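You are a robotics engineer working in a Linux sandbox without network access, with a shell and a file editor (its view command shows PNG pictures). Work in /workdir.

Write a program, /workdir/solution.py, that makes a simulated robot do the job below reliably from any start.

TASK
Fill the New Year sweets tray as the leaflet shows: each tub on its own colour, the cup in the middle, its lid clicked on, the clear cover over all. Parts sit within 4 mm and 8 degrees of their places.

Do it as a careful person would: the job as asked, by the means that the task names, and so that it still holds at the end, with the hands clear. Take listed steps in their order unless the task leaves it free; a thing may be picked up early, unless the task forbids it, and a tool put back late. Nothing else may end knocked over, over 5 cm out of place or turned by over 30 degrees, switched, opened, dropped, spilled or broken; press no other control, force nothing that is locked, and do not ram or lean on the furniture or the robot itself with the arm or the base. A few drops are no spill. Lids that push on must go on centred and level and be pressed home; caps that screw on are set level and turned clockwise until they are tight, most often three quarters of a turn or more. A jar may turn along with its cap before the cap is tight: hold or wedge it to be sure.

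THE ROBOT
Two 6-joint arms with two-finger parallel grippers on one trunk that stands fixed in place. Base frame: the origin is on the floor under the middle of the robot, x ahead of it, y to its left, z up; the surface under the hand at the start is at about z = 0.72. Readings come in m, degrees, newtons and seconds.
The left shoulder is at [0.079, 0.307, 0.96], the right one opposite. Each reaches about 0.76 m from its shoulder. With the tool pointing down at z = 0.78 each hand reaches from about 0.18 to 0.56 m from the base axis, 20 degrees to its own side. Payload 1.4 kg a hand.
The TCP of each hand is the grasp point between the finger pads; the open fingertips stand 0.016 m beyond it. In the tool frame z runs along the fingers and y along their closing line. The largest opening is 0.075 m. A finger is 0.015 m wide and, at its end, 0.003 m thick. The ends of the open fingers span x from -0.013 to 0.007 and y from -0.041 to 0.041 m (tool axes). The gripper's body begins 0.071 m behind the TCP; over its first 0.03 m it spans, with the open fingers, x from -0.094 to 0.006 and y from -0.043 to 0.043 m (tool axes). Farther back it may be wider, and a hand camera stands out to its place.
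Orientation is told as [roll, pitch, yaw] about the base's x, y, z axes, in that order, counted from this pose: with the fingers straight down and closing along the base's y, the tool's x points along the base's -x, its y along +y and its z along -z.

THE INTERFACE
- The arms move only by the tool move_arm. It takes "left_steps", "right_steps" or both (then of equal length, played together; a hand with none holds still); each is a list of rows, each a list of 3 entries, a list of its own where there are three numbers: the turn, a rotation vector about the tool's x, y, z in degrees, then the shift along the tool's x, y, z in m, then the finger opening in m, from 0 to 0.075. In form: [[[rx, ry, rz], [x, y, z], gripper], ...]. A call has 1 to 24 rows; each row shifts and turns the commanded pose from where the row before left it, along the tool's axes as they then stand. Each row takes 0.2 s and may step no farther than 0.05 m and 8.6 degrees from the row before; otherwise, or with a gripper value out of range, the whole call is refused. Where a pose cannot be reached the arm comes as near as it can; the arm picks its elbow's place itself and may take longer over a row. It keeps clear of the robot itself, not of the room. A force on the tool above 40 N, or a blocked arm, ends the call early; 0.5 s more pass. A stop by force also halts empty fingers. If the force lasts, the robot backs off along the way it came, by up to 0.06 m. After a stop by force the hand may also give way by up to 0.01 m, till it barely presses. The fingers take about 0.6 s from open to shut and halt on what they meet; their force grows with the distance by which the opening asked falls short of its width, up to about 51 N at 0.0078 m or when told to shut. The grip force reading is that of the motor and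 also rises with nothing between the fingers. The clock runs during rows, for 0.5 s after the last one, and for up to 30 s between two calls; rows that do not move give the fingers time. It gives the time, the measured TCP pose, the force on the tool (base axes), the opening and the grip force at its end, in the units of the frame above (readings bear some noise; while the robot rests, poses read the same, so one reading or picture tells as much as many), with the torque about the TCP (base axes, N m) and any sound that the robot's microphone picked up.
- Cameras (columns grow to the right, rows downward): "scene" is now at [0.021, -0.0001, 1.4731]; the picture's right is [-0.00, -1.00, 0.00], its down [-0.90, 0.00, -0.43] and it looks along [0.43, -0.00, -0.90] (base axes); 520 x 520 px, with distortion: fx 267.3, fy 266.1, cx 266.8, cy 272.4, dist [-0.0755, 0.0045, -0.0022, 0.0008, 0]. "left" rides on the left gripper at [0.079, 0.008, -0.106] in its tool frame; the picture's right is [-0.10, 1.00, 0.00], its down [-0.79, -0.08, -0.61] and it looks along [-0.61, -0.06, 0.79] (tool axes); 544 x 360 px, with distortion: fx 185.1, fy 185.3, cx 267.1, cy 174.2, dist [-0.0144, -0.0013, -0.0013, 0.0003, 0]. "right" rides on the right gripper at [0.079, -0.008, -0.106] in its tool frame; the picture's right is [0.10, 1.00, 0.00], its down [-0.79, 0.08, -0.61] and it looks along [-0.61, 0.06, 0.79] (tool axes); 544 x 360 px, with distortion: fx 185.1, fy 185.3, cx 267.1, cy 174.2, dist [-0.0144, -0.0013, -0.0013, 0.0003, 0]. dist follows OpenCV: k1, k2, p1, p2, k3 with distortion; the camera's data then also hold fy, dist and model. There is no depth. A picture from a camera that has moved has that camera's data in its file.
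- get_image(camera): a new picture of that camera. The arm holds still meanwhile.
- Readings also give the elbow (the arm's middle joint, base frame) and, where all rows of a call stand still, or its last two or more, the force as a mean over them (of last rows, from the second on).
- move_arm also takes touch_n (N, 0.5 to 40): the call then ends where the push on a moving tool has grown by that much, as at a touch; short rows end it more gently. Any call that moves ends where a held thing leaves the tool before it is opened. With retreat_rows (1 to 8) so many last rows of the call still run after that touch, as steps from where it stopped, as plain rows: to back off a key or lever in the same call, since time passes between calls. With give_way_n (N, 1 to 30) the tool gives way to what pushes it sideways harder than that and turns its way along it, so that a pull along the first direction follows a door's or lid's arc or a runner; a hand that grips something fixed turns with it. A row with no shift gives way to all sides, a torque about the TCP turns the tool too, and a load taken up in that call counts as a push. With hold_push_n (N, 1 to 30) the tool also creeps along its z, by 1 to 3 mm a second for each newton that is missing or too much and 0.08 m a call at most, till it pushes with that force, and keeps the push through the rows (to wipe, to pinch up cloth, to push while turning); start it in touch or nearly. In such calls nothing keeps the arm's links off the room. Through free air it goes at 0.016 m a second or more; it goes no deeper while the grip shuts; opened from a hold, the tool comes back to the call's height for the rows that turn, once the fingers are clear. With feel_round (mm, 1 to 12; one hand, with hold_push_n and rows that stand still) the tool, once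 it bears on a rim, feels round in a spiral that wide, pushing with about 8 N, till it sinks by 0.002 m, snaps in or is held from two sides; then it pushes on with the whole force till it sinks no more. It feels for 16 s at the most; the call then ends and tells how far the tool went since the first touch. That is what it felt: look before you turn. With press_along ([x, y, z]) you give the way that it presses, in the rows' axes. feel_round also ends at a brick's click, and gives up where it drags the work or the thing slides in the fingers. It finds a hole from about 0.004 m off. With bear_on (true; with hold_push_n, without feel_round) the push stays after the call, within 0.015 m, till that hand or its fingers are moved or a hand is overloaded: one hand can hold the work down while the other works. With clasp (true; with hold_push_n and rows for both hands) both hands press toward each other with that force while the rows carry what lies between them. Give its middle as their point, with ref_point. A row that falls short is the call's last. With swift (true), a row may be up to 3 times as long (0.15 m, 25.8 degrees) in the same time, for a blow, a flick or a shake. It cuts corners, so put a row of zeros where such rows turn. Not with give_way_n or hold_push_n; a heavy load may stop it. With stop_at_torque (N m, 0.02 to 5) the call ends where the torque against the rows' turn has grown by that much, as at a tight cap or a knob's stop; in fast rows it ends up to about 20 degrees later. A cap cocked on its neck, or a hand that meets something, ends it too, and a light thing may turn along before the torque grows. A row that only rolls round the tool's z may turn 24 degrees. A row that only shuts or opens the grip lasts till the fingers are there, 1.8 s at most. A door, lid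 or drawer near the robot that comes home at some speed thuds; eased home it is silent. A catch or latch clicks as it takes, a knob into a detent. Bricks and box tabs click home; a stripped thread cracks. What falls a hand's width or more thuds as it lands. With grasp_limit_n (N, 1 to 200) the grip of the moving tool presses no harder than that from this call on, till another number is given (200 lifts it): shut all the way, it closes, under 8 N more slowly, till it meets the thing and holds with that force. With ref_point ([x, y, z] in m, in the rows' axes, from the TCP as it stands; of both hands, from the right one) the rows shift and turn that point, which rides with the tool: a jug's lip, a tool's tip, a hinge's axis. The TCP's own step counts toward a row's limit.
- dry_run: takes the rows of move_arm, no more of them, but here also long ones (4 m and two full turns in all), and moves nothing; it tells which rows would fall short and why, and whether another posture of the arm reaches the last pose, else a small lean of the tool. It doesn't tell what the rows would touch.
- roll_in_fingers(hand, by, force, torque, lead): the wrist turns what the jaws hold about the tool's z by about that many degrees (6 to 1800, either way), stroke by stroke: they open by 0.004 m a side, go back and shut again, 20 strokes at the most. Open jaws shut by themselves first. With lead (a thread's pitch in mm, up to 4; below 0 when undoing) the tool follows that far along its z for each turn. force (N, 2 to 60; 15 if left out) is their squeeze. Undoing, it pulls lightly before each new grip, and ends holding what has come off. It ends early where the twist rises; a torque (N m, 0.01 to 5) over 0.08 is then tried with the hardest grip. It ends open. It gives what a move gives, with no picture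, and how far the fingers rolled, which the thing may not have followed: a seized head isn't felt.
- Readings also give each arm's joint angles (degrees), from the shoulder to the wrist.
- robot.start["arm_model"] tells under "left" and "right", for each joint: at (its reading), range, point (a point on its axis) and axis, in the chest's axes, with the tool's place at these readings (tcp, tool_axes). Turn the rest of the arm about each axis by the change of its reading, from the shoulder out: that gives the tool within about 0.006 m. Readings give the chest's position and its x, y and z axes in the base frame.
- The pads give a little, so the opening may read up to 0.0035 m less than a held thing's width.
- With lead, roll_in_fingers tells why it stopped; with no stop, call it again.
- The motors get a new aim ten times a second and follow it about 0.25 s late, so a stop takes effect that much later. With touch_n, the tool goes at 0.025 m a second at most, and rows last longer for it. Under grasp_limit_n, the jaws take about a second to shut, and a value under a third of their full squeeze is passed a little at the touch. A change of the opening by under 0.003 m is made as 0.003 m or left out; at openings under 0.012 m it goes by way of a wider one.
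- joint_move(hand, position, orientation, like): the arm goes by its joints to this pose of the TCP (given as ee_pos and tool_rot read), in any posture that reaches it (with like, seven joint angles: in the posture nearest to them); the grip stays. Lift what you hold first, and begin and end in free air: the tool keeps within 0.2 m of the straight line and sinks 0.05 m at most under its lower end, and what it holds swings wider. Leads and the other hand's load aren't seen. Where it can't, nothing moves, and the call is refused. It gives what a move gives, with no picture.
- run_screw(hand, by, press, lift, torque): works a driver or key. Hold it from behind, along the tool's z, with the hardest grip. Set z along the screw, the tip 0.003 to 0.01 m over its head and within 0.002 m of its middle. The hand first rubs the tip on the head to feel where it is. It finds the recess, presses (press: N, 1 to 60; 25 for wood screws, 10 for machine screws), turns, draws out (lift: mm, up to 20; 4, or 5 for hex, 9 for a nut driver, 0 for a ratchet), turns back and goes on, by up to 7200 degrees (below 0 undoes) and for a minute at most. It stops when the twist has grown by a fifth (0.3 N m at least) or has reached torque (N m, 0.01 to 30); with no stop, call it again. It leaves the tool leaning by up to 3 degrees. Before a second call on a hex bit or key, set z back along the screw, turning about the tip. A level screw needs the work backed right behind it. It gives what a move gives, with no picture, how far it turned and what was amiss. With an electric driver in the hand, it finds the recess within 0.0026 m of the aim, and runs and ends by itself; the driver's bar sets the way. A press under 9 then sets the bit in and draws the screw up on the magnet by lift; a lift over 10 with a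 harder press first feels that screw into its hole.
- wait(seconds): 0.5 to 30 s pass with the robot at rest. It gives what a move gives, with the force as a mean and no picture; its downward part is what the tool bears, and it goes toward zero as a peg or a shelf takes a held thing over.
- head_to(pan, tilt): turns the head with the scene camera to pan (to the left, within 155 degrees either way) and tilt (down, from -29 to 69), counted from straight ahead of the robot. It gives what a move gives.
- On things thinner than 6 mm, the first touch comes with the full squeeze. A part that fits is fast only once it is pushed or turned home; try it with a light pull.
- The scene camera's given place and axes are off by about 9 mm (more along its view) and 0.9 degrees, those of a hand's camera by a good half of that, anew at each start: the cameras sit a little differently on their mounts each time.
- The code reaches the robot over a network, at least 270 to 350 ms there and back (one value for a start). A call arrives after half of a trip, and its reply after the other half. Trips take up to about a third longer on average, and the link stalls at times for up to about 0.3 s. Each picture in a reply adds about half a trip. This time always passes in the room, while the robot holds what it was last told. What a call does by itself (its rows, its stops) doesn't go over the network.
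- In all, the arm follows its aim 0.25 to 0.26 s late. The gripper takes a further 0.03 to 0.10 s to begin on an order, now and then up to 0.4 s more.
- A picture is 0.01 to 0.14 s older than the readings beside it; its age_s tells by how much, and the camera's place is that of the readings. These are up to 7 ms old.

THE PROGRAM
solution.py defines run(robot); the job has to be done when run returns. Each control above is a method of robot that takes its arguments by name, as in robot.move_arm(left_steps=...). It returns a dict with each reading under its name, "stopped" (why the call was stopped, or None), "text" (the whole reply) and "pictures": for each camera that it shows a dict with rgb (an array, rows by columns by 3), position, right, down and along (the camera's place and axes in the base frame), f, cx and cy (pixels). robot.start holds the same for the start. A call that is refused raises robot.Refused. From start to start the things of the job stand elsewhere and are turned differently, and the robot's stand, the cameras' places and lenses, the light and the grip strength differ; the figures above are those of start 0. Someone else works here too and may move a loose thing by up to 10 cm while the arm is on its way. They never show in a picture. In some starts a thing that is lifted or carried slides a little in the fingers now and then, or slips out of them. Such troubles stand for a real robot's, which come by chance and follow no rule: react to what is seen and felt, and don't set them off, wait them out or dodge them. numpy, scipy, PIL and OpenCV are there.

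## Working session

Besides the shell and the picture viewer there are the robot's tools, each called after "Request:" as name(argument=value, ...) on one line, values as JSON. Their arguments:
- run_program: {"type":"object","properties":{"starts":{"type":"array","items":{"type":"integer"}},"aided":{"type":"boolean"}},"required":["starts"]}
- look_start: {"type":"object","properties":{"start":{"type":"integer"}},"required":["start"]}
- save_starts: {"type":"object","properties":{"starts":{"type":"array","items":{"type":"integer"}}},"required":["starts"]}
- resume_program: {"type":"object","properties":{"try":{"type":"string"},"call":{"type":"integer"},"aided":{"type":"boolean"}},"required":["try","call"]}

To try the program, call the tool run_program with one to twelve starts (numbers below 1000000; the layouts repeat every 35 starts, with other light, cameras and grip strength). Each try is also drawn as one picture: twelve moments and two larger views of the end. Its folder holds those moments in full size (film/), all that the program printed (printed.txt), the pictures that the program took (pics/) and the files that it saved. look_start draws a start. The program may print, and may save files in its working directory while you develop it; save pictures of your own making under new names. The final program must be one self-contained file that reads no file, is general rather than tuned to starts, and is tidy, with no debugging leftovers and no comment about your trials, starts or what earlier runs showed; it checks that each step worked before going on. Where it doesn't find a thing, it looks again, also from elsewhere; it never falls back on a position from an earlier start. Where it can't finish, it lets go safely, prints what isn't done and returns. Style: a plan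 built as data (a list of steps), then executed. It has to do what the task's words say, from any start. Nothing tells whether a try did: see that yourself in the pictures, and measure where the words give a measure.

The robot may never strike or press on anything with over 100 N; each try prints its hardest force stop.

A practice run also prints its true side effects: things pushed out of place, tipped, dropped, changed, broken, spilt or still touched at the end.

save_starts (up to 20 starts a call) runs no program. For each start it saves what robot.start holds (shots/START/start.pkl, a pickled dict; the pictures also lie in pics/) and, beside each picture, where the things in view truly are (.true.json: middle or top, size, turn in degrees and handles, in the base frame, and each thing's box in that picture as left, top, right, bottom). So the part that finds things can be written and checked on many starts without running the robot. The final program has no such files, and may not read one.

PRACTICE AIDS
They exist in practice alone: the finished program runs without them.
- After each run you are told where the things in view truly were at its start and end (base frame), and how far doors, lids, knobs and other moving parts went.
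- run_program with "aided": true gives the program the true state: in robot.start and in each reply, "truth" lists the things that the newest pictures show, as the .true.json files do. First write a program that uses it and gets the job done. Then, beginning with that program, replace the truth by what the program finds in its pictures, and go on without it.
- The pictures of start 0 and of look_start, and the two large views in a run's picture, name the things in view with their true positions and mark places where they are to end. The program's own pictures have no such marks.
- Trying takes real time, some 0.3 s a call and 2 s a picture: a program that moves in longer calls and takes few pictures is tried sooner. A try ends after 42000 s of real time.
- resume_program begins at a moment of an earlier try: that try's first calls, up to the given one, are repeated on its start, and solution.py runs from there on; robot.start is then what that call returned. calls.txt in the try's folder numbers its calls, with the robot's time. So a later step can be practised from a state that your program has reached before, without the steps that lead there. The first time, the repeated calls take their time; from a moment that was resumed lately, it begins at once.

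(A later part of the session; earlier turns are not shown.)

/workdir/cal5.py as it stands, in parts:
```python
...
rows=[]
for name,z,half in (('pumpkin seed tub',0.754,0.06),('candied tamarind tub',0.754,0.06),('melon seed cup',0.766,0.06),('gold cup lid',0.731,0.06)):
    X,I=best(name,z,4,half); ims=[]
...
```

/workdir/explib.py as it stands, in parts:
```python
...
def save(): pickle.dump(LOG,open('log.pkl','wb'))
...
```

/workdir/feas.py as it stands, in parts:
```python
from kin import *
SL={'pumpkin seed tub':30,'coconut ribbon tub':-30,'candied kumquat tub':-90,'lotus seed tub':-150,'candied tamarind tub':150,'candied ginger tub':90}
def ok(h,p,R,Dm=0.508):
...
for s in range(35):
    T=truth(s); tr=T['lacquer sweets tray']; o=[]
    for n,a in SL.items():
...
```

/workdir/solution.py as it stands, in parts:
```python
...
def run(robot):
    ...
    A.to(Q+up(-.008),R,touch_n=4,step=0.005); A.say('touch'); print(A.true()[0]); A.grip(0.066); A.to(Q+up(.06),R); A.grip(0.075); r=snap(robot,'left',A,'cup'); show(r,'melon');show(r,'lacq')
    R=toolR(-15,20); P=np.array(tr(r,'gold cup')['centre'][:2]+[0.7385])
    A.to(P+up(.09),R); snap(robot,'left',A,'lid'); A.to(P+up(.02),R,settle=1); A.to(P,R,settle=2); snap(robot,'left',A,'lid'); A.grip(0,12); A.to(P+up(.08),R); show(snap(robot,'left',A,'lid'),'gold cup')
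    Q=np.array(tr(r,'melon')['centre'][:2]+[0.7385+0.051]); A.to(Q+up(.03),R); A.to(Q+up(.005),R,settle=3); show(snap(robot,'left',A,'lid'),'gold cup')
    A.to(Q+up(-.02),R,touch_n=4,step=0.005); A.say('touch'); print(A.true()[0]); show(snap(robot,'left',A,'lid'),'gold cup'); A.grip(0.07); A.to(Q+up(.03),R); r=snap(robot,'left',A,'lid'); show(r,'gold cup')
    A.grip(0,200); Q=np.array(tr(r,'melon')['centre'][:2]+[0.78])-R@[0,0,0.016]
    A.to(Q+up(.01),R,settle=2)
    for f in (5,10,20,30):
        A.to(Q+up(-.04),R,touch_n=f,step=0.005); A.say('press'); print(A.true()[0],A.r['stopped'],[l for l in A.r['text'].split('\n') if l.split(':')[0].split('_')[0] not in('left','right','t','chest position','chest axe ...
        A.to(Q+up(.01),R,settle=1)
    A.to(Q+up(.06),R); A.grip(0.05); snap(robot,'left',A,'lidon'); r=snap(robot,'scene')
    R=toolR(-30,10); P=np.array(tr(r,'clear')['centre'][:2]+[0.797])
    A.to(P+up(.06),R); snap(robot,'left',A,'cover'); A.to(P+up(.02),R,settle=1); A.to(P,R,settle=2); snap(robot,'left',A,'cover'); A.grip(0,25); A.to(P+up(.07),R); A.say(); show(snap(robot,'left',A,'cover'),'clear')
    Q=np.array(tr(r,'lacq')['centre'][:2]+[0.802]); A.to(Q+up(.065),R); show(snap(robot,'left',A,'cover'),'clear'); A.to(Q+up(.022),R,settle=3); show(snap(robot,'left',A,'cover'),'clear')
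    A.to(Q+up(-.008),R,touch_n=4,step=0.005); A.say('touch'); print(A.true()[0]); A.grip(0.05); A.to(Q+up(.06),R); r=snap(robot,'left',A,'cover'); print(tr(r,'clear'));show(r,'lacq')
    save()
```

View /workdir/v/a.png

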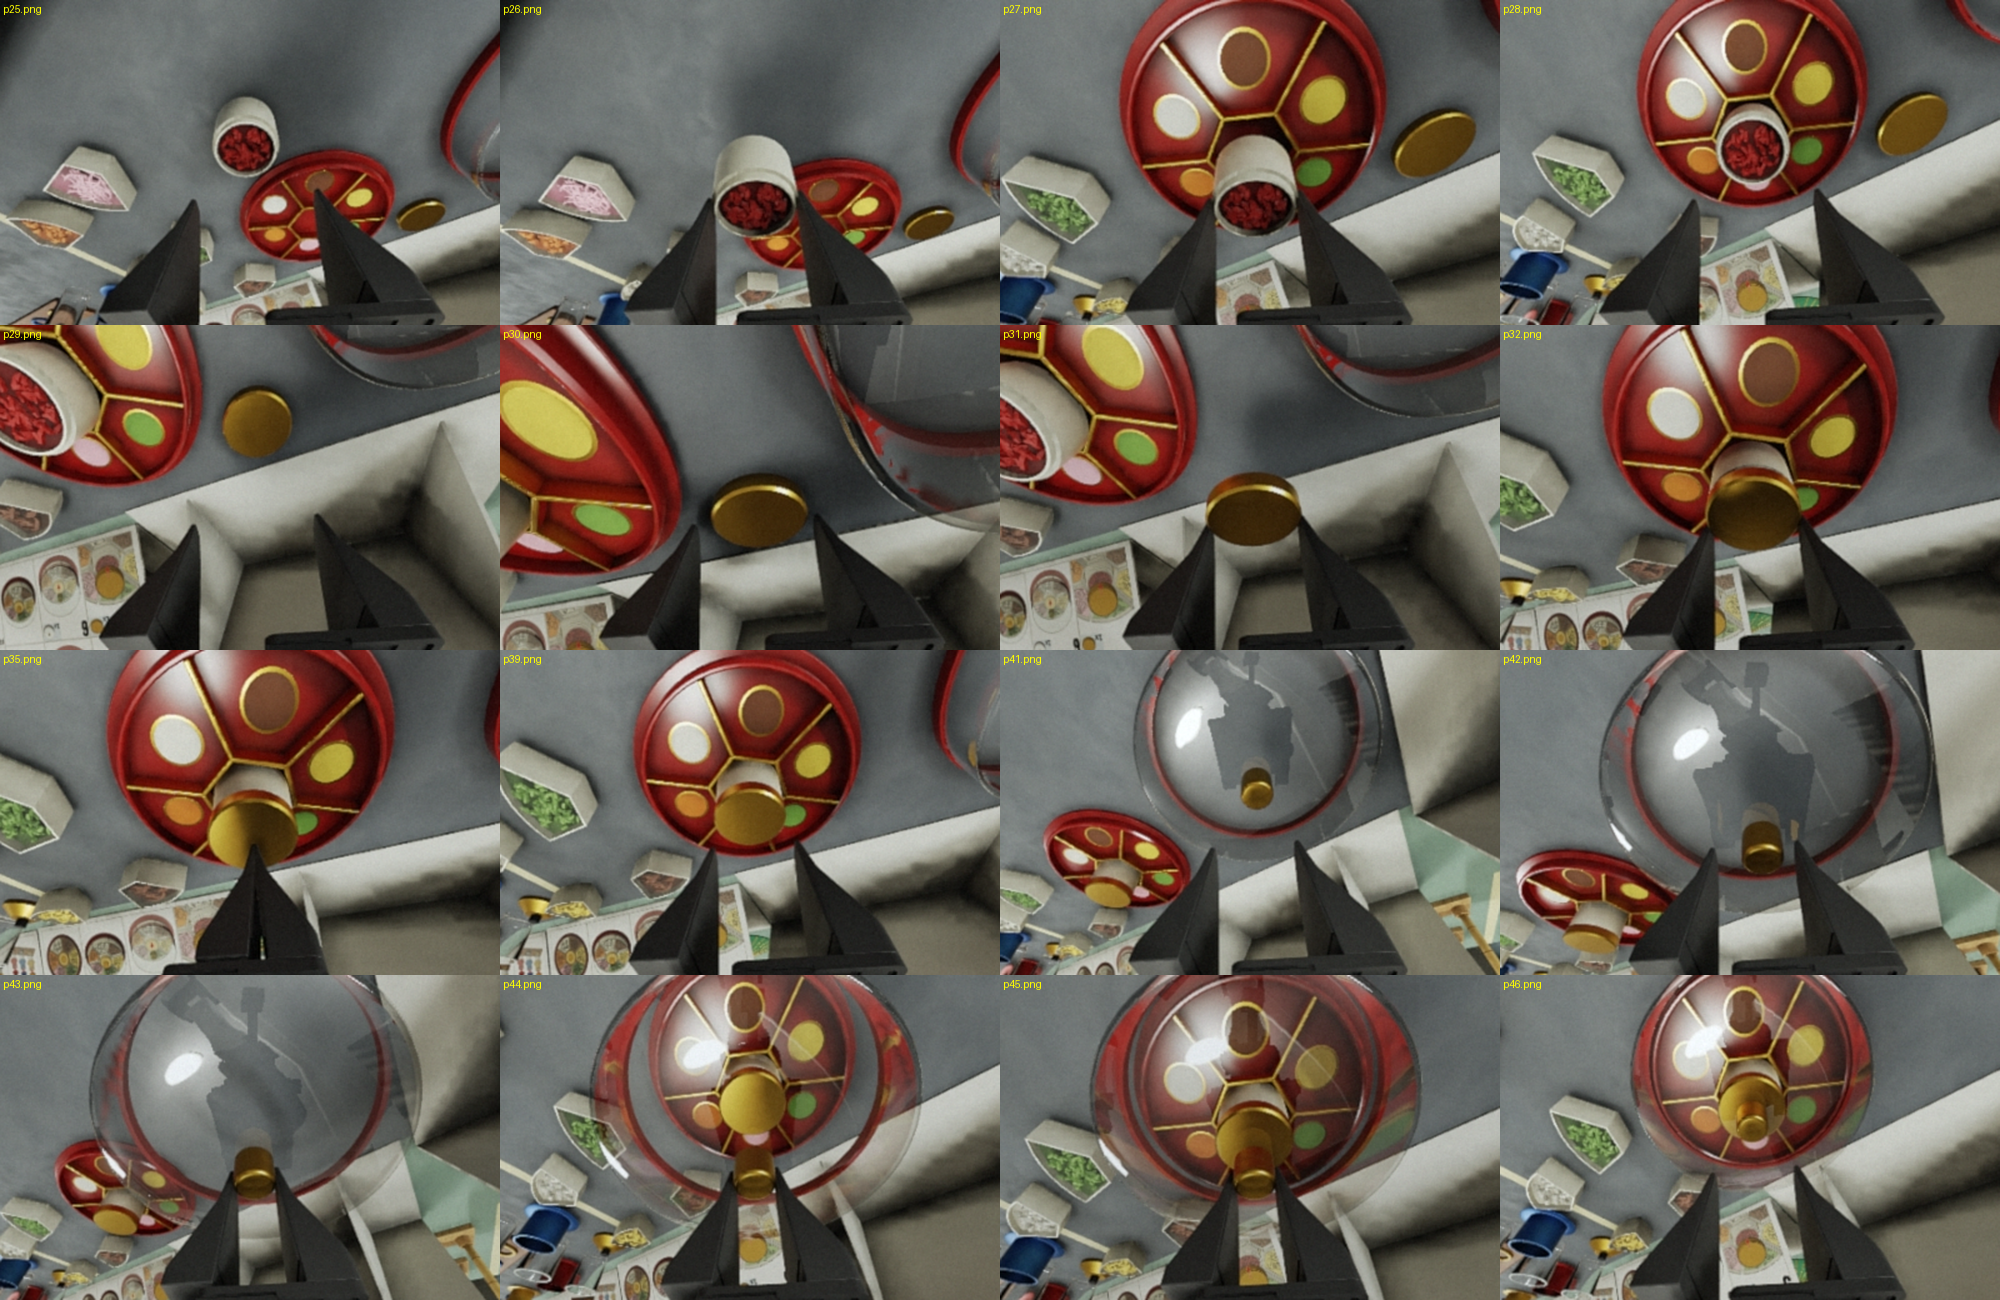

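```bash
cd /workdir; mkdir -p src
cat > src/a_geometry.py <<'E'
"""Fill the New Year sweets tray: six tubs, the cup, its lid and the clear cover.

The head camera finds the things roughly. Each arm then calibrates itself on the tray and on its
own fingers, and its hand camera measures each thing before it is gripped, while it is held and
after it is set down. Poses are 4 x 4 matrices in the base frame; units are m, degrees and N.
"""
from dataclasses import dataclass, field
from itertools import product

import cv2
import numpy as np
from scipy import ndimage
from scipy.optimize import least_squares, linear_sum_assignment
from scipy.spatial import ConvexHull
from scipy.spatial.transform import Rotation


class Trouble(Exception):
    """A step did not go as planned; the executor looks again and tries anew."""


# ---------------------------------------------------------------- poses

def shift(x=0.0, y=0.0, z=0.0):
    """Pure translations; the arguments broadcast."""
    xyz = np.stack(np.broadcast_arrays(x, y, z), -1)
    pose = np.tile(np.eye(4), xyz.shape[:-1] + (1, 1))
    pose[..., :3, 3] = xyz
    return pose


def turn(axis, degrees):
    """Pure rotations about x, y or z."""
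    angle = np.radians(degrees)
    i, j = {"x": (1, 2), "y": (2, 0), "z": (0, 1)}[axis]
    pose = np.tile(np.eye(4), np.shape(angle) + (1, 1))
    pose[..., i, i] = pose[..., j, j] = np.cos(angle)
    pose[..., j, i], pose[..., i, j] = np.sin(angle), -np.sin(angle)
    return pose


def standing(x, y, z, yaw=0.0):
    return shift(x, y, z) @ turn("z", yaw)


def nudged(pose, change):
    """The pose shifted by change[:3] and turned about its origin by the rotation vector change[3:]."""
    new = pose.copy()
    new[:3, :3] = Rotation.from_rotvec(change[3:], degrees=True).as_matrix() @ pose[:3, :3]
    new[:3, 3] += change[:3]
    return new


def difference(new, old):
    """The change for which nudged(old, change) is new."""
    spin = Rotation.from_matrix(new[:3, :3] @ old[:3, :3].T).as_rotvec(degrees=True)
    return np.r_[new[:3, 3] - old[:3, 3], spin]


def carried(pose, points):
    return points @ np.swapaxes(pose[..., :3, :3], -1, -2) + pose[..., None, :3, 3]


def yaw_of(pose):
    return np.degrees(np.arctan2(pose[..., 1, 0], pose[..., 0, 0]))


def tilt_of(pose):
    return np.degrees(np.arccos(np.clip(pose[..., 2, 2], -1, 1)))


def wrapped(degrees, period=360):
    return (degrees + period / 2) % period - period / 2


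def heading(degrees):
    angle = np.radians(degrees)
    return np.stack([np.cos(angle), np.sin(angle), np.zeros_like(angle)], -1)


def unit(vectors):
    return vectors / np.maximum(np.linalg.norm(vectors, axis=-1, keepdims=True), 1e-12)


def span(low, high, step):
    return np.arange(low, high + step / 2, step)


inverse, norm = np.linalg.inv, np.linalg.norm
UP = np.array([0.0, 0.0, 1.0])


# ---------------------------------------------------------------- the things

TABLE = 0.72
TRAY_FLOOR, TRAY_TOP = 0.007, 0.019
SPOT_DISTANCE, SEAT_DISTANCE = 0.061, 0.0604
LID_SEAT = 0.040


@dataclass
class Edge:
    """Points on a line that a picture shows as a step (inner side higher) or a ridge in a channel."""
    channel: str
    points: np.ndarray
    outward: np.ndarray
    ridge: float = 0.0
    along: np.ndarray = None

    def __post_init__(self):
        if self.along is None:
            self.along = np.cross(UP, self.outward)


@dataclass
class Shape:
    """A thing's form in its own frame, whose origin is the middle of its foot."""
    outline: Edge
    profile: list
    lines: list
    solids: list
    height: float
    radius: float
    width: float
    is_round: bool = True
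    planes: list = field(init=False)

    def __post_init__(self):
        self.planes = [planes_around(points) for points in self.solids]

    def edges(self, eye):
        """The lines, and the silhouette as seen from eye, which is given in the thing's frame."""
        rim, steps = self.outline, np.array(self.profile)
        sight = eye[..., None, :] - rim.points - UP * steps[:, 1].mean()
        slope = -(sight * rim.outward).sum(-1) / np.maximum(sight[..., 2], 0.005)
        grow, z = np.moveaxis(steps[np.argmax(steps[:, 0] + slope[..., None] * steps[:, 1], -1)], -1, 0)
        points = rim.points + grow[..., None] * rim.outward + z[..., None] * UP
        return [Edge(rim.channel, points, rim.outward)] + self.lines


def planes_around(points):
    return np.unique(ConvexHull(points).equations.round(6), axis=0)


def circle(channel, radius, z=0.0, count=40, middle=0.0, ridge=0.0):
    outward = heading(np.arange(count) * 360 / count)
    return Edge(channel, middle + radius * outward + z * UP, outward, ridge)


def between(start, end, count, margin=0.1):
    return start + np.linspace(margin, 1 - margin, count)[:, None] * (np.array(end) - start)


def joined(edges):
    parts = [np.concatenate([getattr(edge, name) for edge in edges]) for name in ("points", "outward", "along")]
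    return Edge(edges[0].channel, parts[0], parts[1], edges[0].ridge, parts[2])


def straight(channel, start, end, count, ridge=0.0):
    outward = np.cross(unit(end - start), UP)
    return Edge(channel, between(start, end, count), np.tile(outward, (count, 1)), ridge)


def prism(points, low, high):
    return np.vstack([points + low * UP, points + high * UP])


def drum(radius, low, high, count=24):
    return prism(circle("", radius, count=count).points, low, high)


def wedge(inset, z=0.0):
    """A tub's outline and its corners; x points from the flat side to the curved one."""
    radius, flat, gap = 0.0874 - inset, 0.0334 + inset, 0.0025 + inset
    half_angle = 30 - np.degrees(np.arcsin(gap / radius))
    half_flat = (flat / 2 - gap) / np.cos(np.radians(30))
    apex = np.array([-SEAT_DISTANCE, 0, z])
    arc = apex + radius * heading(np.linspace(-half_angle, half_angle, 9))
    left, right = apex + [flat, half_flat, 0], apex + [flat, -half_flat, 0]
    outward = heading(np.linspace(-half_angle, half_angle, 16) * 0.9)
    outline = joined([Edge("light", apex + radius * outward, outward), straight("light", arc[-1], left, 10),
                      straight("light", left, right, 7), straight("light", right, arc[0], 10)])
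    return outline, np.vstack([arc, left, right])


def tray_lines():
    corners = heading(np.arange(7) * 60.0)
    top = 0.0184 * UP
    ribs = [straight("gold", top + 0.0357 * a, top + end, count, ridge=0.003)
            for a, b in zip(corners, corners[1:]) for end, count in ((0.0357 * b, 6), (0.089 * a, 9))]
    spots = [circle("green", 0.016, TRAY_FLOOR, 12, SPOT_DISTANCE * heading(30.0 + 60 * k)) for k in range(6)]
    return [joined(ribs), joined(spots)]


TRAY = Shape(circle("red", 0.0995, count=72), [(0, 0.004), (0, TRAY_FLOOR), (-0.0065, TRAY_TOP)], tray_lines(),
             [drum(0.0995, 0, TRAY_FLOOR, 36), drum(0.0935, 0, TRAY_TOP, 36)], TRAY_TOP, 0.0995, 0.199)
TUB = Shape(wedge(0)[0], [(0, 0.001), (0, 0.034)], [wedge(0.002, 0.034)[0]],
            [prism(wedge(0)[1], 0, 0.034)], 0.034, 0.045, 0.054, is_round=False)
CUP = Shape(circle("light", 0.028), [(0, 0.001), (0, 0.039), (-0.002, 0.046)], [circle("light", 0.024, 0.046)],
            [drum(0.028, 0, 0.046)], 0.046, 0.028, 0.056)
LID = Shape(circle("gold", 0.0285), [(0, 0.001), (0, 0.0095), (-0.0015, 0.011)], [],
            [drum(0.0285, 0, 0.011)], 0.011, 0.0285, 0.057)
COVER = Shape(circle("gold", 0.013, count=20), [(0, 0.057), (0, 0.076), (-0.002, 0.078)],
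              [circle("red", 0.096, 0.004, 72, ridge=0.007)],
              [drum(0.097, 0, 0.057, 36), drum(0.013, 0.057, 0.078)], 0.078, 0.097, 0.026)
for open_top in (TUB, CUP):
    open_top.lines[0].channel = "dark"
E
cat > src/b_vision.py <<'E'


# ---------------------------------------------------------------- seeing

class View:
    """A picture, the pose of its camera, and the channels in which edges are sought."""

    def __init__(self, picture, correct=None):
        self.lens = picture
        self.pose = shift(*picture["position"])
        axes = np.array([picture["right"], picture["down"], picture["along"]]).T
        self.pose[:3, :3] = Rotation.from_matrix(axes).as_matrix()
        if correct:
            self.pose = correct(self.pose)
        rgb = cv2.GaussianBlur(picture["rgb"].astype(np.float32), (0, 0), 0.6)
        self.colour = np.log(rgb + 12)
        red, green, blue = np.moveaxis(self.colour, -1, 0)
        light = np.sqrt((rgb[..., 1] + rgb[..., 2]) / 2 + 6) / 4.5
        self.channels = {"light": light, "dark": -light, "green": np.sqrt(rgb[..., 1] + 6) / 4.5,
                         "red": red - green, "gold": green - blue}
        self.blockers = []

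    @property
    def eye(self):
        return self.pose[:3, 3]

    def pixels(self, points):
        local = (points - self.eye) @ self.pose[:3, :3]
        depth = np.maximum(local[..., 2], 1e-3)
        x, y = np.clip(local[..., 0] / depth, -2, 2), np.clip(local[..., 1] / depth, -2, 2)
        k1, k2, p1, p2, k3 = self.lens["dist"]
        rr = x * x + y * y
        radial = 1 + rr * (k1 + rr * (k2 + rr * k3))
        u = x * radial + 2 * p1 * x * y + p2 * (rr + 2 * x * x)
        v = y * radial + 2 * p2 * x * y + p1 * (rr + 2 * y * y)
        return np.stack([self.lens["f"] * u + self.lens["cx"], self.lens["fy"] * v + self.lens["cy"]], -1)

    def shows(self, points, blockers=()):
        """Which points lie in the picture with nothing in front of them."""
        pixels = self.pixels(points)
        seen = ((pixels > 4) & (pixels < np.array(self.colour.shape[1::-1]) - 5)).all(-1)
        for planes in [*self.blockers, *blockers]:
            start = planes[:, :3] @ self.eye + planes[:, 3] - 0.001
            rate = (points - self.eye) @ planes[:, :3].T
            cross = -start / np.where(np.abs(rate) < 1e-9, 1e-9, rate)
            enter, leave = np.where(rate < 0, cross, 0).max(-1), np.where(rate >= 0, cross, 1).min(-1)
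            seen &= enter >= np.minimum(leave, 1)
        return seen

    def colours(self, points):
        pixels = self.pixels(points)
        return np.stack([sample(self.colour[..., k], pixels) for k in range(3)], -1)

    def traced(self, edge, poses):
        """An edge's points in the base frame, their pixels, outward normals there and pixels per m."""
        points = carried(poses, edge.points)
        axes = np.swapaxes(poses[..., :3, :3], -1, -2)
        pixels = self.pixels(points)
        along = unit(self.pixels(points + 1e-4 * edge.along @ axes) - pixels)
        normal = along[..., ::-1] * [1, -1]
        scale = ((self.pixels(points + 1e-4 * edge.outward @ axes) - pixels) * normal).sum(-1) / 1e-4
        return points, pixels, normal * np.sign(scale)[..., None], np.abs(scale)

    def contrast(self, edge, pixels, normal, points, slack=0.0):
        """How strongly the picture shows that kind of edge at these pixels."""
        channel = self.channels[edge.channel]
        if not edge.ridge:
            reach = normal * (1.0 + slack)
            return sample(channel, pixels - reach) - sample(channel, pixels + reach)
        width = edge.ridge * self.lens["f"] / norm(points - self.eye, axis=-1)
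        reach = normal * (np.maximum(0.8 * width, 1.8) + slack)[..., None]
        sides = sample(channel, pixels - reach), sample(channel, pixels + reach)
        return sample(channel, pixels) - 0.3 * np.maximum(*sides) - 0.35 * (sides[0] + sides[1])


def sample(image, pixels):
    return ndimage.map_coordinates(image, [pixels[..., 1], pixels[..., 0]], order=1, mode="nearest")


def scores(view, shape, poses, blockers=(), slack=0.0):
    """For each pose, how well the picture shows the shape's edges there: about 0 to 1."""
    results = []
    for batch in np.array_split(poses, len(poses) // 2000 + 1):
        total, count, most = 0.0, 0.0, 0
        for edge in shape.edges(carried(inverse(batch), view.eye[None])[:, 0]):
            points, pixels, normal, _ = view.traced(edge, batch)
            seen = view.shows(points, blockers)
            total = total + (np.tanh(view.contrast(edge, pixels, normal, points, slack) / 0.25) * seen).sum(-1)
            count, most = count + seen.sum(-1), most + seen.shape[-1]
        results.append(total / np.maximum(count, 0.3 * most))
    return np.concatenate(results)


def search(view, shape, pose, reach, step, yaws=(0,), blockers=()):
    """The best of the poses within reach of this one on its level."""
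    dx, dy, yaw = np.array(list(product(span(-reach, reach, step), span(-reach, reach, step), yaws))).T
    poses = shift(dx, dy) @ shift(*pose[:3, 3]) @ turn("z", yaw) @ shift(*-pose[:3, 3]) @ pose
    slack = 0.4 * step * view.lens["f"] / norm(pose[:3, 3] - view.eye)
    return poses[np.argmax(scores(view, shape, poses, blockers, slack))]


def edge_hits(view, shape, pose, reach, blockers):
    """Per visible model point: its place on the thing, and the nearest edge's pixel, normal and weight."""
    offsets = span(-reach, reach, 0.25)
    hits = []
    for edge in shape.edges(carried(inverse(pose), view.eye[None])[0]):
        points, pixels, normal, _ = view.traced(edge, pose)
        track = pixels[:, None] + offsets[:, None] * normal[:, None]
        response = view.contrast(edge, track, normal[:, None], points[:, None])
        peak = np.zeros(response.shape, bool)
        peak[:, 1:-1] = (response[:, 1:-1] >= response[:, :-2]) & (response[:, 1:-1] > response[:, 2:])
        merit = np.where(peak, np.clip(response, 0, 0.6), 0) * np.exp(-0.5 * (offsets / (0.7 * reach)) ** 2)
        rows, best = np.arange(len(points)), merit.argmax(1)
        weight = np.where(peak[rows, best], np.clip((response[rows, best] - 0.05) / 0.15, 0, 1), 0)
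        seen = view.shows(points, blockers)
        hits.append([edge.points[seen], track[rows, best][seen], normal[seen], weight[seen]])
    return [np.concatenate(column) for column in zip(*hits)]


def fit(view, shape, pose, spread, blockers=(), reaches=(5, 3, 2, 2), prior=None):
    """Move the shape onto its edges; spread says how far each of the six freedoms may stray from the prior.

    Returns the pose and the share of the visible edges that agree with it.
    """
    spread, prior = np.array(spread), pose if prior is None else prior
    change = difference(pose, prior) / spread
    for reach in reaches:
        points, targets, normal, weight = edge_hits(view, shape, pose, reach, blockers)
        if weight.sum() < 8:
            return pose, 0.0

        def misses(trial):
            return ((view.pixels(carried(nudged(prior, trial * spread), points)) - targets) * normal).sum(-1)

        for _ in range(4):
            miss = misses(change)
            slope = np.stack([(misses(change + 1e-3 * axis) - miss) / 1e-3 for axis in np.eye(6)], 1)
            trust = weight / (1 + (miss / (0.3 * reach)) ** 2) / 0.8 ** 2
            change = change - np.linalg.solve(slope.T * trust @ slope + np.eye(6), slope.T @ (trust * miss) + change)
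        pose = nudged(prior, change * spread)
    return pose, float(((np.abs(misses(change)) < 1.0) * weight).sum() / max(len(weight), 25))
E
cat > dev.py <<'E'
import glob, json, pickle
for f in sorted(glob.glob('/workdir/src/*.py')): exec(compile(open(f).read(),f,'exec'))
from PIL import Image
NAMES={'pumpkin seed tub':'green','coconut ribbon tub':'pink','candied kumquat tub':'orange','lotus seed tub':'white','candied tamarind tub':'brown','candied ginger tub':'yellow','melon seed cup':'cup','gold cup lid':'lid','clear tray cover':'cover','lacquer sweets tray':'tray'}
def shape_of(n): return {'cup':CUP,'lid':LID,'cover':COVER,'tray':TRAY}.get(n,TUB)
def true_poses(things):
    return {NAMES[t['name']]:standing(t['centre'][0],t['centre'][1],t['centre'][2]-shape_of(NAMES[t['name']]).height/2,t['yaw']+(90 if 'lacq' in t['name'] else 0)) for t in things if t['name'] in NAMES}
def overlay(view,items,k=3,blockers=(),crop=None):
    im=cv2.resize(view.lens['rgb'],None,fx=k,fy=k,interpolation=cv2.INTER_CUBIC); al=[]
    for shape,pose in items:
        for e in shape.edges(carried(inverse(pose),view.eye[None])[0]):
            P=carried(pose,e.points); s=view.shows(P,blockers)
            for u,ok in zip(view.pixels(P),s):
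                if np.abs(u).max()<2000: cv2.circle(im,tuple(int(a) for a in np.round((u+.5)*k-.5)),1,(0,255,255) if ok else (255,0,255),-1); al.append(u)
    if crop:
        c=(np.clip(np.min(al,0),0,None)+np.clip(np.max(al,0),None,im.shape[1::-1]))/2*k; im=np.array(Image.fromarray(im).crop((int(c[0])-crop,int(c[1])-crop,int(c[0])+crop,int(c[1])+crop)))
    return im
def sheet(ims,cols,out='/workdir/v/a.png'):
    h=max(i.shape[0] for i in ims);w=max(i.shape[1] for i in ims); W=np.zeros((h*((len(ims)+cols-1)//cols),w*cols,3),np.uint8)
    for k,i in enumerate(ims): W[k//cols*h:k//cols*h+i.shape[0],k%cols*w:k%cols*w+i.shape[1]]=i
    Image.fromarray(W).save(out)
np.set_printoptions(suppress=True,linewidth=200)
E
cat > t1.py <<'E'
from dev import *
L=pickle.load(open('runs/005_start1/log.pkl','rb')); out={}
for i,e in enumerate(L):
    if e['tag']!='tray': continue
    v=View(e['pic']); p=search(v,TRAY,standing(.46,.08,TABLE),0.03,0.003); p,q=fit(v,TRAY,p,[.02]*3+[3]*3,reaches=(8,5,3,2,2))
    v.pose=standing(.46,.08,TABLE)@inverse(p)@v.pose; out[i]=v.pose
    if i%8==0: print(i,round(q,2),np.round(difference(p,standing(.46,.08,TABLE))*[1e3,1e3,1e3,1,1,1],1))
pickle.dump(out,open('cams1.pkl','wb'))
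T=true_poses(L[0]['truth']); ims=[]; R={n:[] for n in T}
for i,P in out.items():
    v=View(L[i]['pic']); v.pose=P
    for n,p in T.items():
        c=v.pixels(p[:3,3])
        if n=='tray' or not(30<c[0]<514 and 30<c[1]<(135 if 120<c[0]<420 else 250)) or norm(v.eye-p[:3,3])>0.32: continue
        f,q=fit(v,shape_of(n),p,[.005,.005,.0003,.2,.2,3]); R[n].append(np.r_[difference(f,p)[[0,1,5]]*[1e3,1e3,1],q])
        if len(R[n])==2: ims.append(overlay(v,[(shape_of(n),f)],3 if n=='cover' else 5,crop=240))
for n,r in R.items():
    if r: print(n,len(r),np.round(np.mean(r,0),2),np.round(np.std(r,0),2))
v=View(L[45]['pic']);v.pose=out[45]; ims.append(overlay(v,[(TRAY,T['tray'])],2.4,crop=240))
sheet(ims,4)
E
time python3 t1.py
```

```text
8 0.68 [ 4.6  9.2 -4.4  0.1  1.1  0.9]
16 0.6 [ 6.5  5.7 -0.3  0.1  1.3 -0.2]
24 0.63 [ 8.5  8.2 -4.1 -0.4 -0.3  0.7]
32 0.67 [ 7.7 12.4 -5.6 -0.3 -1.2  0.8]
48 0.67 [10.2 -2.4 -0.3 -1.3 -0.8 -1.1]
56 0.61 [ 5.2 -6.3 -3.9 -1.3  0.1 -0.3]
64 0.6 [-4.9 -3.7 -4.9 -2.1 -0.7 -0.6]
green 6 [ 2.37 -3.66  0.59  0.88] [0.46 0.83 0.35 0.13]
brown 13 [ 4.57 -2.86 -0.42  0.7 ] [2.56 1.09 0.76 0.12]
cup 14 [-2.87  0.92 -0.23  0.52] [2.63 3.47 0.99 0.23]
cover 2 [ 3.77  5.49 -0.02  0.45] [1.4  1.27 0.   0.01]
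lid 11 [3.64 4.34 1.23 0.85] [2.03 3.68 1.24 0.08]
real	0m4.296s
user	0m4.179s
sys	0m0.223s
```

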